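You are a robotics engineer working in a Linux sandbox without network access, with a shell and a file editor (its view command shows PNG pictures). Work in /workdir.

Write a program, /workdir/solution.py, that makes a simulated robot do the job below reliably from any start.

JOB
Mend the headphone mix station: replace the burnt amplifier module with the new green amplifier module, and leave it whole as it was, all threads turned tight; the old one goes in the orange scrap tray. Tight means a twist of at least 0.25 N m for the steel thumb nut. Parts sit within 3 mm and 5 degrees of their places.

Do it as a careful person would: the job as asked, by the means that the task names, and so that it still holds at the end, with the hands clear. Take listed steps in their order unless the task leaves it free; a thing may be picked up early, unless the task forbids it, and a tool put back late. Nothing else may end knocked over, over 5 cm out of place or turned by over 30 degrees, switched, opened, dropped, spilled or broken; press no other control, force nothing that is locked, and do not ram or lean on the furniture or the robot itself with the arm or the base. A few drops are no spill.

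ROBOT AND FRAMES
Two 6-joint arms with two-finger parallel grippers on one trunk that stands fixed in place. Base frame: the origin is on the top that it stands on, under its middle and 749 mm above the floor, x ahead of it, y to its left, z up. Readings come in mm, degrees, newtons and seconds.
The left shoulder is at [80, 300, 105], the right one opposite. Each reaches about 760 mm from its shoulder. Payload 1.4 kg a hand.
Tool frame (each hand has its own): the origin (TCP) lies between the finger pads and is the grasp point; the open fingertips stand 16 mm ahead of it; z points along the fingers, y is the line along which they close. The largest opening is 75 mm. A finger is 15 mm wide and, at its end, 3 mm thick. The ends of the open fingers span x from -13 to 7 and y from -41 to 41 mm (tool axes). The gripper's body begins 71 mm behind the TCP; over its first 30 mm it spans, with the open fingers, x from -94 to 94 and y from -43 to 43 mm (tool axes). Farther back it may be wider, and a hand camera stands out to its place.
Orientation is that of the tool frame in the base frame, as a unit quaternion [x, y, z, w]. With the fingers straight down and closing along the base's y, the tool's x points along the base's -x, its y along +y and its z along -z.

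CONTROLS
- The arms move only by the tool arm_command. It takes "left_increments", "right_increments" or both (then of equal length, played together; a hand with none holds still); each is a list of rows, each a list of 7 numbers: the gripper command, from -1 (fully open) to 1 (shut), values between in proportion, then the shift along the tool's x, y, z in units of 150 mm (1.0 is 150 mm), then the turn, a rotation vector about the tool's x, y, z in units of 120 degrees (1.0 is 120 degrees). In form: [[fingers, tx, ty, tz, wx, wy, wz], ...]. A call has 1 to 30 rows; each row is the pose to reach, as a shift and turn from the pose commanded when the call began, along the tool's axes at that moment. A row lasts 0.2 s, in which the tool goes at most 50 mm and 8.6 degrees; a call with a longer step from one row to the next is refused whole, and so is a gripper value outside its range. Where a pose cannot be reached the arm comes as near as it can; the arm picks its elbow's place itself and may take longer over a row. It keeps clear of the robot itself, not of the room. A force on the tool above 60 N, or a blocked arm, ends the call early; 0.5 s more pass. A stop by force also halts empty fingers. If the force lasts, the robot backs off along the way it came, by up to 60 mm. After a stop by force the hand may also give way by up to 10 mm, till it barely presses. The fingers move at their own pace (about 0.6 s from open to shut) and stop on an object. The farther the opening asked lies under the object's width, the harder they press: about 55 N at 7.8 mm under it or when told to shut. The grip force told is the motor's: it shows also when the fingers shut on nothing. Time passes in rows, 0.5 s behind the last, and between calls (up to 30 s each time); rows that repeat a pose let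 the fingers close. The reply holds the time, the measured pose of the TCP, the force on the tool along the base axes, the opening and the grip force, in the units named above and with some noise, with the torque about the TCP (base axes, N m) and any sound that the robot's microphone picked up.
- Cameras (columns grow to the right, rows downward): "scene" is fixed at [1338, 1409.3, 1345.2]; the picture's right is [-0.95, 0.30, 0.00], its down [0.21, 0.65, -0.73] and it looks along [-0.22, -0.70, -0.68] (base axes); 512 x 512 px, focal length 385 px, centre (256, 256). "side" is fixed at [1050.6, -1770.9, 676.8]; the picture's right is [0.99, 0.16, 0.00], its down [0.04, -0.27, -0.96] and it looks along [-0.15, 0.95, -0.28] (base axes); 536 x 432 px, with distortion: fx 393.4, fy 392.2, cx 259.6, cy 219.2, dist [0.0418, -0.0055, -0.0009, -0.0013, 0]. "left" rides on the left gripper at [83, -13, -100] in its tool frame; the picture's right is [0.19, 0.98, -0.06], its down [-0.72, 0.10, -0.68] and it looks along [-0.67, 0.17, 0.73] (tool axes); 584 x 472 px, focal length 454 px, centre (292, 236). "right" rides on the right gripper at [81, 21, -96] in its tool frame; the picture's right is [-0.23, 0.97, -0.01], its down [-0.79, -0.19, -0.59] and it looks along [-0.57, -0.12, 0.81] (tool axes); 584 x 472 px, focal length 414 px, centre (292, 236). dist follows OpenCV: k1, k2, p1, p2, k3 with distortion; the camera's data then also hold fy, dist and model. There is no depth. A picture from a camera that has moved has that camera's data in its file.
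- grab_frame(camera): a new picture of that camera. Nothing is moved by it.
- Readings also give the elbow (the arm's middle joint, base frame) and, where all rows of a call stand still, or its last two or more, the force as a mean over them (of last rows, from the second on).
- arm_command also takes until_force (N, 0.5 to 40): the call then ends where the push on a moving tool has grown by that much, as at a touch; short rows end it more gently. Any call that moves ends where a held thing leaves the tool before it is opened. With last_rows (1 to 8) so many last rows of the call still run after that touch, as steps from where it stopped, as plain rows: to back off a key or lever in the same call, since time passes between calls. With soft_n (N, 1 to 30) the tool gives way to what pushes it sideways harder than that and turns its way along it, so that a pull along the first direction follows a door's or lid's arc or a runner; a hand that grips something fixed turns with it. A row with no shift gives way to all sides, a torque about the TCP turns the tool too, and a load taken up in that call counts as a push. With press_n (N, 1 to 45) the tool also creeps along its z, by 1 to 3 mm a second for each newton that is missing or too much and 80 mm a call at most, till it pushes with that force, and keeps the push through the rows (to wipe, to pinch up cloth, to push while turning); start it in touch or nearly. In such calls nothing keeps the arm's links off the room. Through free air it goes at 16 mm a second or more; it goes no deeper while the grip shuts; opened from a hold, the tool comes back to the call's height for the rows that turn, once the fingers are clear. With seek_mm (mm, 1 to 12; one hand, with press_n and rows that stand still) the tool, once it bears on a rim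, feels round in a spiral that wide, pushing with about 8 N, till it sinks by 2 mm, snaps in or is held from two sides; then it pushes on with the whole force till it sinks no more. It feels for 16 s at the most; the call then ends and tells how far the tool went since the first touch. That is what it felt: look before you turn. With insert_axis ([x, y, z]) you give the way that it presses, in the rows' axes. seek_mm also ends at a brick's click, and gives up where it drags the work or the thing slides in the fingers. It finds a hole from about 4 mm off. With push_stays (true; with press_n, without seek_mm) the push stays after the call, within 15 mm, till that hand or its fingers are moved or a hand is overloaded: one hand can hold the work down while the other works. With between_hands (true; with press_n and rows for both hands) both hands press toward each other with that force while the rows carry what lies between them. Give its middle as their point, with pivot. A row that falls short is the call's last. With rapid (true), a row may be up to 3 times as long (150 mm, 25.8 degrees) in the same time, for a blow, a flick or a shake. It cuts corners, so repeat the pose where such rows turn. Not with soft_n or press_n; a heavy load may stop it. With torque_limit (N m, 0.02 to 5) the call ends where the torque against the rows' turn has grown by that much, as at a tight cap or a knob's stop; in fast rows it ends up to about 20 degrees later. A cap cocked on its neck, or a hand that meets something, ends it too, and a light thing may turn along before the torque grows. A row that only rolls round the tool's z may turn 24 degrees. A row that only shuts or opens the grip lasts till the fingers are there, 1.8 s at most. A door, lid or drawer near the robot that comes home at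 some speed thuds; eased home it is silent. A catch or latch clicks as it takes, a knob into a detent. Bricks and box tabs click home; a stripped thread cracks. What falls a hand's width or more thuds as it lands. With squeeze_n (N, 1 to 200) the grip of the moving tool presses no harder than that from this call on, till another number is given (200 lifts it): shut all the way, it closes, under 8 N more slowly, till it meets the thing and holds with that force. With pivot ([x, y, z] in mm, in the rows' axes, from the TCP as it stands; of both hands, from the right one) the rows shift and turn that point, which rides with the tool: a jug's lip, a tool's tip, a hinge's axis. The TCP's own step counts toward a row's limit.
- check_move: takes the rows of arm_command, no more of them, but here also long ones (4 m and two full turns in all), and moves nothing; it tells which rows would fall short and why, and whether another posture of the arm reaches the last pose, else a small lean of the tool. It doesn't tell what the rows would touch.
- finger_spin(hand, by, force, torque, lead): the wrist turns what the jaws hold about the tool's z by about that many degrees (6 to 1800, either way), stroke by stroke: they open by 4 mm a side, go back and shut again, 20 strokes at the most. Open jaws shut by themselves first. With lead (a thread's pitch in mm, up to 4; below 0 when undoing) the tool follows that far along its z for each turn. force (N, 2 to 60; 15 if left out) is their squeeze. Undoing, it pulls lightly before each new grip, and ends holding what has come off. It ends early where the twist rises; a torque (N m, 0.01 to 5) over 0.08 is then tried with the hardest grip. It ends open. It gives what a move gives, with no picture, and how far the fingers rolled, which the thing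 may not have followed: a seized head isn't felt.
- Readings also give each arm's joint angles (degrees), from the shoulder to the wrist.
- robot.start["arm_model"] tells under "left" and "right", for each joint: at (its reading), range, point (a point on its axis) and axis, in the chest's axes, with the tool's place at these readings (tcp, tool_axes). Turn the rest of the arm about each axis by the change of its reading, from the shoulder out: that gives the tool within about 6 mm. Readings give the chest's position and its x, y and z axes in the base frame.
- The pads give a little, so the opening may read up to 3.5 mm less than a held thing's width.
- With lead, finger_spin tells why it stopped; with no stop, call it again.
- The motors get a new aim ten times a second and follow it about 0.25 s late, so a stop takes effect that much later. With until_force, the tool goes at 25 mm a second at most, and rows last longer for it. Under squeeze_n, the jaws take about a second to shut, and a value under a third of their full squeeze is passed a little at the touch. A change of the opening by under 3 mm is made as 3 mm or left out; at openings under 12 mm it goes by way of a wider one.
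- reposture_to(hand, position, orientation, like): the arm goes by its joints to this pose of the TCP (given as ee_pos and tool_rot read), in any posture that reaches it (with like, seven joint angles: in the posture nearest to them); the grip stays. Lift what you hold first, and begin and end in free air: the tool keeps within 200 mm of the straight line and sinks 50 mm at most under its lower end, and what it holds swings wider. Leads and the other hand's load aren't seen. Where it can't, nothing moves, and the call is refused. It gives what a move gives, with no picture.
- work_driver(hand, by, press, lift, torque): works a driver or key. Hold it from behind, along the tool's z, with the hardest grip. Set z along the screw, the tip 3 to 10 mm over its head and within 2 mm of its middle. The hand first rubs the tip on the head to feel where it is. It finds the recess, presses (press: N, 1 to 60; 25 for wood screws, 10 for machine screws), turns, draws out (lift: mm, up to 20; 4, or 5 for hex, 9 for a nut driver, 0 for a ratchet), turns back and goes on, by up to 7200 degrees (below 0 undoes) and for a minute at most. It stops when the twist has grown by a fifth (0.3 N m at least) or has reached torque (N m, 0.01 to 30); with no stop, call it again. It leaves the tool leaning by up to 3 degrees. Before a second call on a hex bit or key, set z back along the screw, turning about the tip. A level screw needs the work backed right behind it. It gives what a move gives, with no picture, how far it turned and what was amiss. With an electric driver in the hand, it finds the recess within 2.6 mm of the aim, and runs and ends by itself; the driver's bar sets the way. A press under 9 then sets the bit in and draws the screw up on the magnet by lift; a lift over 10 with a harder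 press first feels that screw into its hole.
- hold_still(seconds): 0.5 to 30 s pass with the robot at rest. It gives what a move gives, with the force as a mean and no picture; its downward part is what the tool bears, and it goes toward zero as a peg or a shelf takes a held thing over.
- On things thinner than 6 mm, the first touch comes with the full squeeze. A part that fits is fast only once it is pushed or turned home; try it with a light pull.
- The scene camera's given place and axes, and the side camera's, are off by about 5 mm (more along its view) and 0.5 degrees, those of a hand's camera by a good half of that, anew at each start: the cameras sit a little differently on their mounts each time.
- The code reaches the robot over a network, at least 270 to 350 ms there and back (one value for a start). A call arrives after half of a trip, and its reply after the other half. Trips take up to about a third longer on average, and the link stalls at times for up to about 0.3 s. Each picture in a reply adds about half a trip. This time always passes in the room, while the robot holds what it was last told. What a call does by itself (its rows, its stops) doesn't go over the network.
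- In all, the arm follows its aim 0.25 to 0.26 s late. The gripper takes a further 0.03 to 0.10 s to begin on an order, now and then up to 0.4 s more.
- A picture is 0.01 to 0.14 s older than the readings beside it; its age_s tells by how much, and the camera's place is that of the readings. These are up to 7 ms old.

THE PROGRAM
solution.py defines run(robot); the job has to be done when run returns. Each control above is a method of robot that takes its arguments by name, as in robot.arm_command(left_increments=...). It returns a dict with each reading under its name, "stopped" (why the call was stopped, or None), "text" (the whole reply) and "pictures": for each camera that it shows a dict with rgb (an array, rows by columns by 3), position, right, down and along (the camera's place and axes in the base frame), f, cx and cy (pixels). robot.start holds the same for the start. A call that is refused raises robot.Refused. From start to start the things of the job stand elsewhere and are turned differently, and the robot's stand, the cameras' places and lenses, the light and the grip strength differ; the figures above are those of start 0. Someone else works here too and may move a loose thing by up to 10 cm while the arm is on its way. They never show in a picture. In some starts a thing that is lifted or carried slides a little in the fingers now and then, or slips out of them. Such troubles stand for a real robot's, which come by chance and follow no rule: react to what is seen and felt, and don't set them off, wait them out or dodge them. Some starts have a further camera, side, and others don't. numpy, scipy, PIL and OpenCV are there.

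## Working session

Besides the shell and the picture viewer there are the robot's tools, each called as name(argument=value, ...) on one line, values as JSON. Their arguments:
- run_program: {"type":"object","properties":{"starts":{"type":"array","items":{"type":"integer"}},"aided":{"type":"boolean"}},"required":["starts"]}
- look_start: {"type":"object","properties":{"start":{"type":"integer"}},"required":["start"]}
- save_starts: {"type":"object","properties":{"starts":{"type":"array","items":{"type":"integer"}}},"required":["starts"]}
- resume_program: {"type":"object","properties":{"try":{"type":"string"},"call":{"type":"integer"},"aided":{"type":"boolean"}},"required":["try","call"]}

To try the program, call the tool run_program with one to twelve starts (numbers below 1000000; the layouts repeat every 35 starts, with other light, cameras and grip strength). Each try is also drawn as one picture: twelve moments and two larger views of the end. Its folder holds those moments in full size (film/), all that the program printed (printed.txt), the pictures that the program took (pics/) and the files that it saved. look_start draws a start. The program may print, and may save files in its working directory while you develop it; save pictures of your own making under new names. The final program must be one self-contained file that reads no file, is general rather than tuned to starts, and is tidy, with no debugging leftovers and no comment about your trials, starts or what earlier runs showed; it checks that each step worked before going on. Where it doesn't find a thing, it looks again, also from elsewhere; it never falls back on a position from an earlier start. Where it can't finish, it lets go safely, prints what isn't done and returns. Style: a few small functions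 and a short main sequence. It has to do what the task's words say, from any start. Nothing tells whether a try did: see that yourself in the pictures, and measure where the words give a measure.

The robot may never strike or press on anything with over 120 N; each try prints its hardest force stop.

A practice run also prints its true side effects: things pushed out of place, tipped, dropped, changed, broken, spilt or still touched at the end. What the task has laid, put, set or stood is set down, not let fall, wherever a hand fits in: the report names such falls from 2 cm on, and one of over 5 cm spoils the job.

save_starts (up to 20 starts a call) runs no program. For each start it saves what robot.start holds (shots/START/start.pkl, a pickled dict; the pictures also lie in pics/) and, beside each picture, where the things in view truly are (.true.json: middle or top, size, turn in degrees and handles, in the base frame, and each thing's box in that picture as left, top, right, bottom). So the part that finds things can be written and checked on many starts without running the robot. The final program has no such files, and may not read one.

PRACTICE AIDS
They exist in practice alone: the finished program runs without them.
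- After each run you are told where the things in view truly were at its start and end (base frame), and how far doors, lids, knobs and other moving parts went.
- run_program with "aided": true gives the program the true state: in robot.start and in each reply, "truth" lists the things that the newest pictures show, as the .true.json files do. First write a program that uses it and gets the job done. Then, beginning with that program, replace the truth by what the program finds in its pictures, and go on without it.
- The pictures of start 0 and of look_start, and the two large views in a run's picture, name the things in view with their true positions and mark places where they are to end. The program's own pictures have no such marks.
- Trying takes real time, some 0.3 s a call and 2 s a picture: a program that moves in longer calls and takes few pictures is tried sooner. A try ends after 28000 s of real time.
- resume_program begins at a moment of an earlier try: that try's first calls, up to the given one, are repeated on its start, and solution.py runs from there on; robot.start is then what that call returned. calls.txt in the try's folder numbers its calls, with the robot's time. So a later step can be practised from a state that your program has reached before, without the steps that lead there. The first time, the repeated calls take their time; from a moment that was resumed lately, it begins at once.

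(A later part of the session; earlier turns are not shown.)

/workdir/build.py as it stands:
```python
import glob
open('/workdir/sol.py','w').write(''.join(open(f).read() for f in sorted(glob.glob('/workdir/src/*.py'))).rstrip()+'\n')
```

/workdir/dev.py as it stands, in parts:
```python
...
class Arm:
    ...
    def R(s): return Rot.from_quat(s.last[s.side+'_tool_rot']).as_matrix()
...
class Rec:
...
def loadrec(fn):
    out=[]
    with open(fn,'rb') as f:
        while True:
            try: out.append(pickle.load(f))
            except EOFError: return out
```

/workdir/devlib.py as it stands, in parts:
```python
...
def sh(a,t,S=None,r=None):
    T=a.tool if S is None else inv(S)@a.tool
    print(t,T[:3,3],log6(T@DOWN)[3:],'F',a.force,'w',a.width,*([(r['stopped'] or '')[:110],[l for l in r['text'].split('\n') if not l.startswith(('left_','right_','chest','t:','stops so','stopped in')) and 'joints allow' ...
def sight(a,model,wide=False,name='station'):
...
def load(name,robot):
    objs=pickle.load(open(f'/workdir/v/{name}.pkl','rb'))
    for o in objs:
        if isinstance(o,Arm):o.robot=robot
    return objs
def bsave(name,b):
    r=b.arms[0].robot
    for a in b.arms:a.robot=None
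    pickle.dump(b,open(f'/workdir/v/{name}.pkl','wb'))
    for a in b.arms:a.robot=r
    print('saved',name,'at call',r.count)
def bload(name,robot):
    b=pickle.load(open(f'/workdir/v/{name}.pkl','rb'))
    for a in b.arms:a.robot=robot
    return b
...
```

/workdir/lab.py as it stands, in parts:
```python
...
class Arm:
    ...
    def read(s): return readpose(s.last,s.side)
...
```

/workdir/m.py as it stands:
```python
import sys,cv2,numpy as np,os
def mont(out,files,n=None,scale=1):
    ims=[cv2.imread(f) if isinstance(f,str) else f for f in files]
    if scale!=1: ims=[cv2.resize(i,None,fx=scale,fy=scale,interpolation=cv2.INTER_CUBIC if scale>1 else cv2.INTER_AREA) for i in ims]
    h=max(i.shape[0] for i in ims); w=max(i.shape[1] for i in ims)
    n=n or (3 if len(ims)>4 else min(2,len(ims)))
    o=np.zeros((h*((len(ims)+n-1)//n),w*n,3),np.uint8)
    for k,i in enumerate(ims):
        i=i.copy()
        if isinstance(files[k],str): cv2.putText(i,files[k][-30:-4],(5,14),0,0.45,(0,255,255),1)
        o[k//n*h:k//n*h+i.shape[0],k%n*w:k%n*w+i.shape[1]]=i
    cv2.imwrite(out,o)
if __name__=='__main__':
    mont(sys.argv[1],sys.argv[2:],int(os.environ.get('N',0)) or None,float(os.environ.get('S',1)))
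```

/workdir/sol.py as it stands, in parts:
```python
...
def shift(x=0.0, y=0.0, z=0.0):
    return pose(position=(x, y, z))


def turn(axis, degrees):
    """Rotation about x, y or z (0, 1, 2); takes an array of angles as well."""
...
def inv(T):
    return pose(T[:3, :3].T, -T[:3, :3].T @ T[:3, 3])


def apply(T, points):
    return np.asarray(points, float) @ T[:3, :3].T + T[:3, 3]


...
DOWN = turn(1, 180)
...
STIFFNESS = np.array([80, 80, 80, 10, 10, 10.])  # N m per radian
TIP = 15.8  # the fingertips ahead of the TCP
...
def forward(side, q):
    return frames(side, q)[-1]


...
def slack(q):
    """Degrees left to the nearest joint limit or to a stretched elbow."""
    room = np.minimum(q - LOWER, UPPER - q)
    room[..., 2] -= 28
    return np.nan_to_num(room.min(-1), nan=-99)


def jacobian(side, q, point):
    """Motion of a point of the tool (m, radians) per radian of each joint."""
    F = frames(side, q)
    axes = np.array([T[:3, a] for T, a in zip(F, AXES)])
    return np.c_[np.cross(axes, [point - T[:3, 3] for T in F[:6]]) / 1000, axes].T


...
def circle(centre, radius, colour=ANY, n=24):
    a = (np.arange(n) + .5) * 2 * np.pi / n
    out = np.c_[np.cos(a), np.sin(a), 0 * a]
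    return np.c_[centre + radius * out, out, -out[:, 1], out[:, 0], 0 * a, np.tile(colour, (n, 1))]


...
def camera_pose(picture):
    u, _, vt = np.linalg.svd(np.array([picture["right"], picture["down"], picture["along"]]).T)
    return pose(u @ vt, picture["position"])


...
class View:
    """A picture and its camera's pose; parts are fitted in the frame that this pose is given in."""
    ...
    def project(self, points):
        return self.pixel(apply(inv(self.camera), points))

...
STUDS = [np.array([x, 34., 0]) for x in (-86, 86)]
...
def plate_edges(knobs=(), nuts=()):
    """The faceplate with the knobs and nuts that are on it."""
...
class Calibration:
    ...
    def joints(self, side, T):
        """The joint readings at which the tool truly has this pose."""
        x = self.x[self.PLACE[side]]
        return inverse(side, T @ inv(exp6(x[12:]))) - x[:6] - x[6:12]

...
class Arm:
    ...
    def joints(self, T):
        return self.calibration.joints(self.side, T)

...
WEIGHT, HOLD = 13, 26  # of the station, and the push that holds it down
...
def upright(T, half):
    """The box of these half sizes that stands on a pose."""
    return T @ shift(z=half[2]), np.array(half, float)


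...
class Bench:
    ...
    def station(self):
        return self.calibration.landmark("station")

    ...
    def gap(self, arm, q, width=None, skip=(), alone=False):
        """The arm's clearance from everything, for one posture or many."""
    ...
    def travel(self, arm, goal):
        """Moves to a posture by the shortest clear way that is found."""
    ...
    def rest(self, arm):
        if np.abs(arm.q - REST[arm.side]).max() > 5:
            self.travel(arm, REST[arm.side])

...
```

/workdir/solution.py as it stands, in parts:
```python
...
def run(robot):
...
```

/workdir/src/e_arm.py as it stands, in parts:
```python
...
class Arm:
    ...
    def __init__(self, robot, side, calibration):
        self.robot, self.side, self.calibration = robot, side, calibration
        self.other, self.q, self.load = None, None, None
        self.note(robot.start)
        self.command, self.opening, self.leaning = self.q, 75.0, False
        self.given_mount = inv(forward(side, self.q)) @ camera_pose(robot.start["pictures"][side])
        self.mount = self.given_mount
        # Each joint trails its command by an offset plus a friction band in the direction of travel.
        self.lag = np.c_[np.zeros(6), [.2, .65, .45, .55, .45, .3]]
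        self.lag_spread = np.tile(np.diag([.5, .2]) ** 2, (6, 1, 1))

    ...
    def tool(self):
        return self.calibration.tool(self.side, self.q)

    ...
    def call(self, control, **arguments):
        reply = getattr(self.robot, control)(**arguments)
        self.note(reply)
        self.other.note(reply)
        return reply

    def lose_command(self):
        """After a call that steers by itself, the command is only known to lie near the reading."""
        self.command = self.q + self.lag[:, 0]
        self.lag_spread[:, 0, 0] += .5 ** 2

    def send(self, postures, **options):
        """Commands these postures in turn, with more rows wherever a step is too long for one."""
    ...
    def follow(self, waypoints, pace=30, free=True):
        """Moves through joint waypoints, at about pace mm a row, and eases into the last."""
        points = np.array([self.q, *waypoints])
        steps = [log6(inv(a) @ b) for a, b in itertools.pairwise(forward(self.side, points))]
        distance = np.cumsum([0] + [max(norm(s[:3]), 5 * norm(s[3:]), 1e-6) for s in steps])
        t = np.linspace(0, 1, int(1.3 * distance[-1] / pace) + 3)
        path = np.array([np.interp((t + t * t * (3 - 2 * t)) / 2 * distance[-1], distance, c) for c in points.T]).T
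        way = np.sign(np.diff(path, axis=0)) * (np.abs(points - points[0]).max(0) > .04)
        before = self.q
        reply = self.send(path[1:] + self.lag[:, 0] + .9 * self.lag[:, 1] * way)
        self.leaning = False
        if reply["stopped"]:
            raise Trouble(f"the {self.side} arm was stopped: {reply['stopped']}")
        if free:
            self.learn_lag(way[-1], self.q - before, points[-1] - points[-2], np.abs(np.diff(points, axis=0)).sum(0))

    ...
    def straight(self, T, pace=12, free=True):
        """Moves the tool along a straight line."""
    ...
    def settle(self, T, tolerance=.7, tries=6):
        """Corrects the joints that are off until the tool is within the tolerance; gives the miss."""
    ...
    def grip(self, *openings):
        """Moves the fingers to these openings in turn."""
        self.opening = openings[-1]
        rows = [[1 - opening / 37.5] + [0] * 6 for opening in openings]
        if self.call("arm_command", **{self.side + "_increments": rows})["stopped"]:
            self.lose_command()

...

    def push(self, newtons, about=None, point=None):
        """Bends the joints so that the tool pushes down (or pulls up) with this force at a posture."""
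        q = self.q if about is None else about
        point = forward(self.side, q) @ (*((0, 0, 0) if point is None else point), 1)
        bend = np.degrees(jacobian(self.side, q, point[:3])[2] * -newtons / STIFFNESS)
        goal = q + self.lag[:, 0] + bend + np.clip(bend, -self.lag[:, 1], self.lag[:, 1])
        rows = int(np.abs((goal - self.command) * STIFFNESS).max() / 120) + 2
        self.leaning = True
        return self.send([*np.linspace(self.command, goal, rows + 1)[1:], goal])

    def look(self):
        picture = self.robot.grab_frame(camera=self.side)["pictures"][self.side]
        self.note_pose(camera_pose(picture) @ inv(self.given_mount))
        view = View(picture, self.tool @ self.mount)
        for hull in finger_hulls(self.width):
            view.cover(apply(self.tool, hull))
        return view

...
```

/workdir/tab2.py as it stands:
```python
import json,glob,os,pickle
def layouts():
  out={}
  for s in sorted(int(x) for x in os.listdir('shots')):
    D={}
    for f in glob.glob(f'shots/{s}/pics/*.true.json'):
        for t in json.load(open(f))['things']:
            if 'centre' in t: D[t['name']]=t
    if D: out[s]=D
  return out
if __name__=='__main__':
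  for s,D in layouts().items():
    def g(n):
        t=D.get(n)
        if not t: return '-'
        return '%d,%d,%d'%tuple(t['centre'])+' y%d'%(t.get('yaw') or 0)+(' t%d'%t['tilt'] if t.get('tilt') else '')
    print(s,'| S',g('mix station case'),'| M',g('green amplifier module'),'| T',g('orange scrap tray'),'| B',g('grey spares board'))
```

```bash
cd /workdir && ls -l --time-style=full-iso runs/014_start0 | cut -c30-; ls -l --time-style=full-iso runs/011_start*/ | cut -c30- | grep -v pics; ls runs/014_start0/pics | wc -l
```

```text
3573 1970-01-01 00:00:00.000000000 +0000 calls.txt
4096 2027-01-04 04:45:18.625105603 +0000 film
3987 1970-01-01 00:00:00.000000000 +0000 film.png
4096 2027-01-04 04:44:31.722706159 +0000 pics
3708 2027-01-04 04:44:36.289104056 +0000 printed.txt
0681 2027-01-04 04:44:31.773103891 +0000 rec.pkl
2481 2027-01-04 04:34:01.689466452 +0000 solution.py


2221 1970-01-01 00:00:00.000000000 +0000 calls.txt
4096 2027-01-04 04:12:02.925032662 +0000 film
4072 1970-01-01 00:00:00.000000000 +0000 film.png
3817 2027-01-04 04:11:48.929032150 +0000 printed.txt
1808 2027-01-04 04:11:53.085032302 +0000 rec.pkl
2259 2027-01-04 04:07:56.491395055 +0000 solution.py
5999 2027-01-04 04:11:53.089032302 +0000 views.pkl



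2215 1970-01-01 00:00:00.000000000 +0000 calls.txt
4096 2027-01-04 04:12:20.177033293 +0000 film
2158 1970-01-01 00:00:00.000000000 +0000 film.png
3838 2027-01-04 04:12:07.045032813 +0000 printed.txt
3183 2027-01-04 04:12:11.269032967 +0000 rec.pkl
2259 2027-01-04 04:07:53.692458282 +0000 solution.py
5999 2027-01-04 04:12:11.273515039 +0000 views.pkl



2301 1970-01-01 00:00:00.000000000 +0000 calls.txt
4096 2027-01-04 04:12:14.865033098 +0000 film
3433 1970-01-01 00:00:00.000000000 +0000 film.png
3810 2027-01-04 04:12:00.681032580 +0000 printed.txt
2425 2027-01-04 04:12:05.069467518 +0000 rec.pkl
2259 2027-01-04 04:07:54.272173587 +0000 solution.py
5999 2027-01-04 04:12:05.073032740 +0000 views.pkl



2201 1970-01-01 00:00:00.000000000 +0000 calls.txt
4096 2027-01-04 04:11:55.141032377 +0000 film
0878 1970-01-01 00:00:00.000000000 +0000 film.png
3897 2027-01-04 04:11:38.581031772 +0000 printed.txt
2375 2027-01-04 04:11:45.017032007 +0000 rec.pkl
2259 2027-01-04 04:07:54.677491703 +0000 solution.py
5999 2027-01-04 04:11:45.021906343 +0000 views.pkl
46
```

```bash
cd /workdir && cat >> devlib.py <<'E'
class Replay:
    "feeds n recorded replies, then goes live"
    def __init__(s,robot,fn,n):
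        s._r=robot;s._rec=loadrec(fn);s.start=s._rec[0][2];s._n=n;s._i=0;s.Refused=robot.Refused
    def __getattr__(s,n):
        def g(**k):
            if s._i<s._n:
                s._i+=1;m,kk,r=s._rec[s._i];assert m==n,(s._i,m,n);return r
            return getattr(s._r,n)(**k)
        return g
E
cat > t1.py <<'E'
from devlib import *
import solution,traceback
class Dead:
    Refused=Exception
rec=loadrec('runs/014_start0/rec.pkl');print(len(rec))
os.chdir('/tmp')
import io,contextlib
try:
    with contextlib.redirect_stdout(io.StringIO()): solution.run(Replay(Dead(),'/workdir/runs/014_start0/rec.pkl',len(rec)-1))
except Trouble as e:
    tb=e.__traceback__
    while tb.tb_frame.f_code.co_name!='run':tb=tb.tb_next
    l=tb.tb_frame.f_locals;b=l['b'];L=l['L'];b.tmp=(l['g'],l['H']);bsave('white',b)
    q=L.joints(l['up']);print(q,L.q,slack(q),b.gap(L,q),b.gap(L,L.q),b.gap(L,q,alone=True),L.joints(l['H']))
    print(b.gap(L,np.linspace(L.q,q,30)))
E
python t1.py; tail -2 runs/014_start0/calls.txt
```

```text
137
saved white at call 157
[-81.86  37.27  69.66  50.23 -36.31  -9.49] [ 15.04 -54.51 119.27  70.66   0.07  -0.02] 37.77399329959917 -6.170778880926761 192.36262769559278 -6.170778880926761 [-80.04  39.83  72.48  43.6  -35.63  -7.4 ]
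[192.36 200.32 207.5  213.87 219.4  219.75 218.28 215.97 212.83 208.89 204.17 198.7  192.51 185.67 177.74 168.63 158.85 148.46 122.48  95.84  69.62  45.14  25.18  12.82  -8.93 -17.86 -25.73 -26.74  -2.01  -6.17]
156 313.1 s arm_command
157 313.5 s grab_frame
```

```bash
cd /workdir && python - <<'E'
s=open('src/e_arm.py').read()
old=s[s.index("    def push(self"):s.index("    def look(self")]
new='''    def push(self, newtons, about, ahead=0.0, recoil_upright=False):
        """Bends the joints from a posture so that the tool, ahead of its TCP, pushes down (or pulls up).

        With recoil_upright the force leans a little, so that a sudden release sends the tool straight up.
        """
        J = jacobian(self.side, about, apply(forward(self.side, about), (0, 0, ahead)))[:3]
        force = np.linalg.solve(J / STIFFNESS @ J.T, (0, 0, 1)) if recoil_upright else np.array([0, 0, 1.])
        bend = np.degrees(-newtons * force / force[2] @ J / STIFFNESS)
        goal = about + self.lag[:, 0] + bend + np.clip(bend, -self.lag[:, 1], self.lag[:, 1])
        rows = int(np.abs((goal - self.command) * STIFFNESS).max() / 130) + 1
        return self.send(np.linspace(self.command, goal, rows + 1)[1:])

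'''
s=s.replace(old,new).replace("        self.leaning = False\n","").replace("self.command, self.opening, self.leaning = self.q, 75.0, False","self.command, self.opening = self.q, 75.0")
open('src/e_arm.py','w').write(s)
E
python build.py
cat > solution.py <<'E'
import sys,os; sys.path.insert(0,'/workdir')
from devlib import *
def run(robot):
    robot=Rec(robot);robot.count=157;b=bload('white',robot);L,R=b.arms;g,H=b.tmp;S=b.station;name='white';spot=(400,-200)
    G=lambda z:b.station@shift(z=z)@g
    up=shift(z=26)@H
    b.travel(L,L.joints(up));L.straight(shift(z=-5)@H,free=False);qh=L.q;sh(L,'touch',H@DOWN)
    r=L.push(HOLD,qh,TIP);sh(L,'push',H@DOWN,r)
    q=R.q;z0=R.tool[2,3]
    for f in (15,19,23,27):
        r=R.push(-f,q,0,True);sh(R,f,S,r)
        if R.tool[2,3]>z0+12 or r['stopped']:break
    R.straight(G(30));b.knobs.discard(name);R.load=np.array([[0,0,9,13.]])
    L.push(0,qh);L.straight(up);b.rest(L)
    P=shift(*spot,b.table+20)@turn(2,0)@DOWN
    b.travel(R,R.joints(shift(z=25)@P));R.straight(shift(z=-5)@P,free=False);sh(R,'set',P@DOWN)
    R.follow([R.q]);R.grip(34);R.load=None;b.notes[name]=(g,R.tool);R.straight(shift(z=30)@P);R.look()
    b.things[name]=upright(shift(*spot,b.table),(11,11,11))
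    bsave('knobs_off',b)
    for k,at in enumerate(STUDS):
        M=plate_edges(b.knobs,b.nuts)
        G=lambda z:b.station@shift(*at)@shift(z=22+z)@turn(2,-85)@DOWN
        b.travel(R,R.joints(G(25)));S=sight(R,M);R.straight(G(0));S=sight(R,M);R.settle(G(0));sh(R,'nut',S@shift(*at))
        bsave('nut',b)
        for i in range(2):
            r=R.call('finger_spin',hand='right',by=-720,force=40,lead=-1);R.lose_command();sh(R,'spin',S@shift(*at),r);R.look()
        break
E
```

```text
(no output)
```

resume_program(try="runs/014_start0", call=157)

```text
start 0: the program crashed; ended at 313 s after 0 calls; force stops 0; side effects: mix white is still touched; picture: runs/015_start0/film.png
truly, at the start (base frame, mm): mix station case middle [244.0, -215.0, 20.0], turned 85.0 degrees; mix station faceplate middle [244.0, -215.0, 42.0], turned 85.0 degrees; green amplifier module middle [336.0, 318.0, 12.0], turned 138.0 degrees; steel thumb nut middle [203.0, -298.0, 41.0], turned 85.0 degrees; steel thumb nut middle [218.0, -127.0, 41.0], turned 85.0 degrees; red level knob middle [269.0, -302.0, 46.0], turned 85.0 degrees; yellow level knob middle [273.0, -260.0, 46.0], turned 85.0 degrees; green level knob middle [276.0, -218.0, 46.0], turned 85.0 degrees; blue level knob middle [280.0, -176.0, 46.0], turned 85.0 degrees; white level knob middle [283.0, -134.0, 46.0], turned 85.0 degrees; orange scrap tray top [218.0, 227.0, 4.0], turned -89.0 degrees; grey spares board middle [255.0, 248.0, -1.0], turned 105.0 degrees; orange scrap tray middle [218.0, 227.0, 11.0], turned -89.0 degrees; blue album cassette middle [237.0, -356.0, -272.0], turned -172.0 degrees; black stylus scale middle [275.0, 219.0, -296.0], turned 98.0 degrees; pink polishing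 cloth middle [95.0, -600.0, 9.0], its own corners [[110.0, -711.0, -8.0], [89.0, -618.0, -9.0], [3.0, -545.0, -9.0], [192.0, -581.0, -9.0]], 32% lying open
truly, at the end (base frame, mm): mix station case middle [245.0, -215.0, 20.0], turned 86.0 degrees; mix station faceplate middle [245.0, -215.0, 42.0], turned 86.0 degrees; green amplifier module middle [336.0, 318.0, 12.0], turned 138.0 degrees; steel thumb nut middle [204.0, -298.0, 41.0], turned 86.0 degrees; steel thumb nut middle [218.0, -127.0, 41.0], turned 86.0 degrees; red level knob middle [414.0, -293.0, 2.0], turned 91.0 degrees; yellow level knob middle [413.0, -339.0, 2.0], turned -178.0 degrees; green level knob middle [416.0, -389.0, 2.0], turned -178.0 degrees; blue level knob middle [410.0, -239.0, 2.0], turned 169.0 degrees; white level knob middle [283.0, -134.0, 46.0], turned 86.0 degrees; orange scrap tray top [218.0, 227.0, 4.0], turned -89.0 degrees; orange scrap tray middle [218.0, 227.0, 11.0], turned -89.0 degrees; grey spares board middle [255.0, 248.0, -1.0], turned 105.0 degrees; yellow kids t-shirt middle [-21.0, 518.0, 22.0], its own corners (two of the hem, then the upper outer ends) [[58.0, 526.0, -8.0], [-13.0, 515.0, -8.0], [-74.0, 615.0, -8.0], [37.0, 444.0, -8.0]], the middle of its top edge [-105.0, 537.0, -5.0], 20% lying open; silver record weight middle [288.0, -116.0, -288.0], turned 95.0 degrees; green bubble level middle [284.0, -21.0, -296.0], turned 91.0 degrees
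Traceback (most recent call last):
  File "solution.py", line 7, in run
    b.travel(L,L.joints(up));L.straight(shift(z=-5)@H,free=False);qh=L.q;sh(L,'touch',H@DOWN)
    ~~~~~~~~^^^^^^^^^^^^^^^^
  File "/workdir/sol.py", line 735, in travel
    raise Trouble(f"the {arm.side} arm finds no clear way")
sol.Trouble: the left arm finds no clear way
```

```bash
cd /workdir; ls -l --time-style=full-iso runs/015_start0/solution.py; cat > t1.py <<'E'
from devlib import *
class D: count=0
b=bload('white',D());L,R=b.arms;g,H=b.tmp
for z in (0,6,15,26,40,60,90,130):
    q=L.joints(shift(z=z)@H);print(z,q,b.gap(L,q),b.gap(L,q,alone=True))
print(R.q,inv(b.station)@H)
E
python t1.py
```

```text
-rw-r--r-- 1 agent agent 1451 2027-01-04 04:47:29.641137524 +0000 runs/015_start0/solution.py
0 [-80.04  39.83  72.48  43.6  -35.63  -7.4 ] 0.1219639292237078 0.1219639292237078
6 [-80.04  39.59  71.51  44.81 -35.63  -7.4 ] 4.23358559883448 4.23358559883448
15 [-80.04  39.28  69.97  46.66 -35.63  -7.4 ] 3.941036279155057 3.941036279155057
26 [-80.04  39.01  67.92  48.98 -35.63  -7.4 ] 3.6085918538577317 3.6085918538577317
40 [-80.04  38.83  65.05  52.04 -35.63  -7.4 ] 3.2298336193818784 3.2298336193818784
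60 [-80.04  38.94  60.31  56.67 -35.63  -7.4 ] 2.7884760013145353 2.7884760013145353
90 [-80.04  40.2   51.29  64.42 -35.63  -7.4 ] 2.4091697209366316 2.4091697209366316
130 [-80.04  46.38  30.66  78.87 -35.63  -7.4 ] -9.707877156376114 2.921853563721484
[ 29.67   5.43 114.21  57.93  -0.84  62.38] [[ 0.85  0.5  -0.15 54.35]
 [ 0.3  -0.7  -0.65 13.31]
 [-0.43  0.51 -0.74 14.54]
 [ 0.    0.    0.    1.  ]]
```

```bash
cd /workdir && cat > t1.py <<'E'
from devlib import *
from m import mont
ims=[]
for n in (7,4,5,0,17,22):
    d=pickle.load(open(f'shots/{n}/start.pkl','rb'))
    for cam in ('scene',):
        p=d['pictures'][cam];v=View(p,camera_pose(p));c=v.project([[0,0,250]])[0];s=3
        im=cv2.resize(p['rgb'][...,::-1],None,fx=s,fy=s,interpolation=cv2.INTER_CUBIC)
        for z in range(0,900,100):
            for x,col in((0,(0,255,255)),(65,(0,0,255))):
                u=(v.project([[x,0,z]])[0]+.5)*s;cv2.circle(im,tuple(u.astype(int)),2,col,-1)
        im=np.pad(im,((400,400),(400,400),(0,0)));u,w=(c*s).astype(int)+400;ims.append(im[w-350:w+300,u-250:u+250])
mont('v/a.png',ims,3)
E
python t1.py
```

```text
(no output)
```

View /workdir/v/a.png

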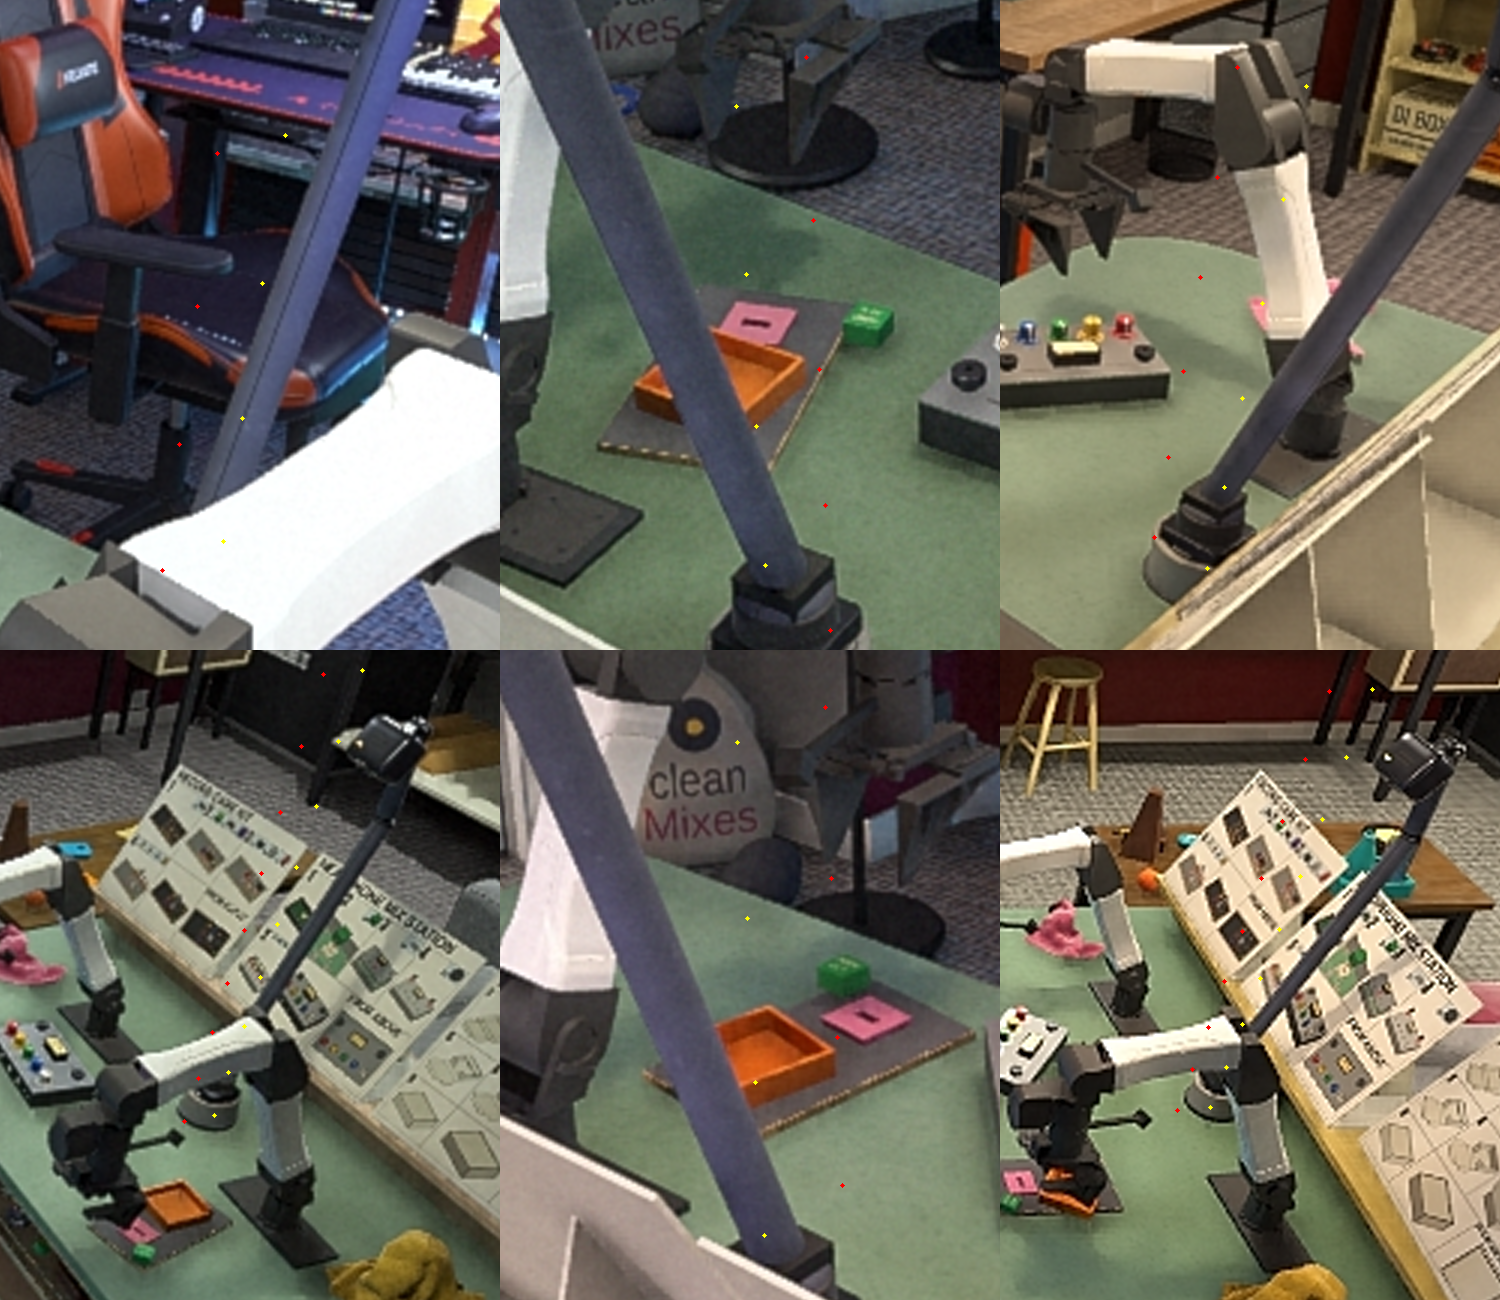

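```bash
cd /workdir && python - <<'E'
import tab2,json,glob
names={}
for s,D in tab2.layouts().items():
    print(s,[(n[:4],*map(int,t['centre']),int(t['yaw'])) for n,t in D.items() if 'leaflet' in n],end='; ')
    for n,t in D.items():
        if t['centre'][2]>-20: names.setdefault(n,[]).append(s)
print({k:len(v) for k,v in names.items()})
E
S=1.5 python - <<'E'
import cv2
from m import mont
mont('/workdir/v/a.png',[f'/workdir/shots/{n}/pics/000_side.png' for n in (0,2,3,4,5,6)],3,1.1)
E
```

```text
0 []; 1 [('care', 631, 195, 227, -86), ('mix ', 657, -246, 227, -88)]; 2 []; 3 []; 4 []; 5 []; 6 []; 7 [('care', 605, 259, 231, -83), ('mix ', 662, -196, 231, -84)]; 8 []; 9 [('care', 581, 270, 227, -85), ('mix ', 621, -178, 227, -85), ('box ', 660, -627, 227, -85)]; 10 [('care', 617, 261, 228, -83), ('mix ', 674, -177, 228, -82)]; 11 [('mix ', 629, -288, 228, -89), ('care', 622, 162, 228, -89)]; 12 []; 13 []; 15 []; 16 []; 17 []; 18 []; 19 []; 20 [('mix ', 631, -236, 225, -96), ('care', 652, 219, 225, -93)]; 21 []; 22 []; 23 [('care', 597, 228, 233, -83), ('mix ', 643, -215, 233, -84)]; 24 [('mix ', 629, -299, 232, -94), ('care', 648, 145, 232, -94)]; 25 []; 26 []; 27 []; 28 []; 29 []; 30 []; 31 []; 32 []; 33 [('care', 621, 315, 234, -84), ('mix ', 670, -139, 234, -83)]; 34 []; 35 []; 36 [('care', 631, 195, 227, -86), ('mix ', 657, -246, 227, -88)]; 49 []; {'mix station case': 37, 'mix station faceplate': 37, 'green amplifier module': 36, 'steel thumb nut': 36, 'red level knob': 36, 'yellow level knob': 34, 'green level knob': 33, 'blue level knob': 34, 'white level knob': 35, 'grey spares board': 37, 'orange scrap tray': 37, 'pink polishing cloth': 25, 'care kit leaflet': 10, 'mix station leaflet': 10, 'yellow kids t-shirt': 7, 'box leaflet': 1}
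```

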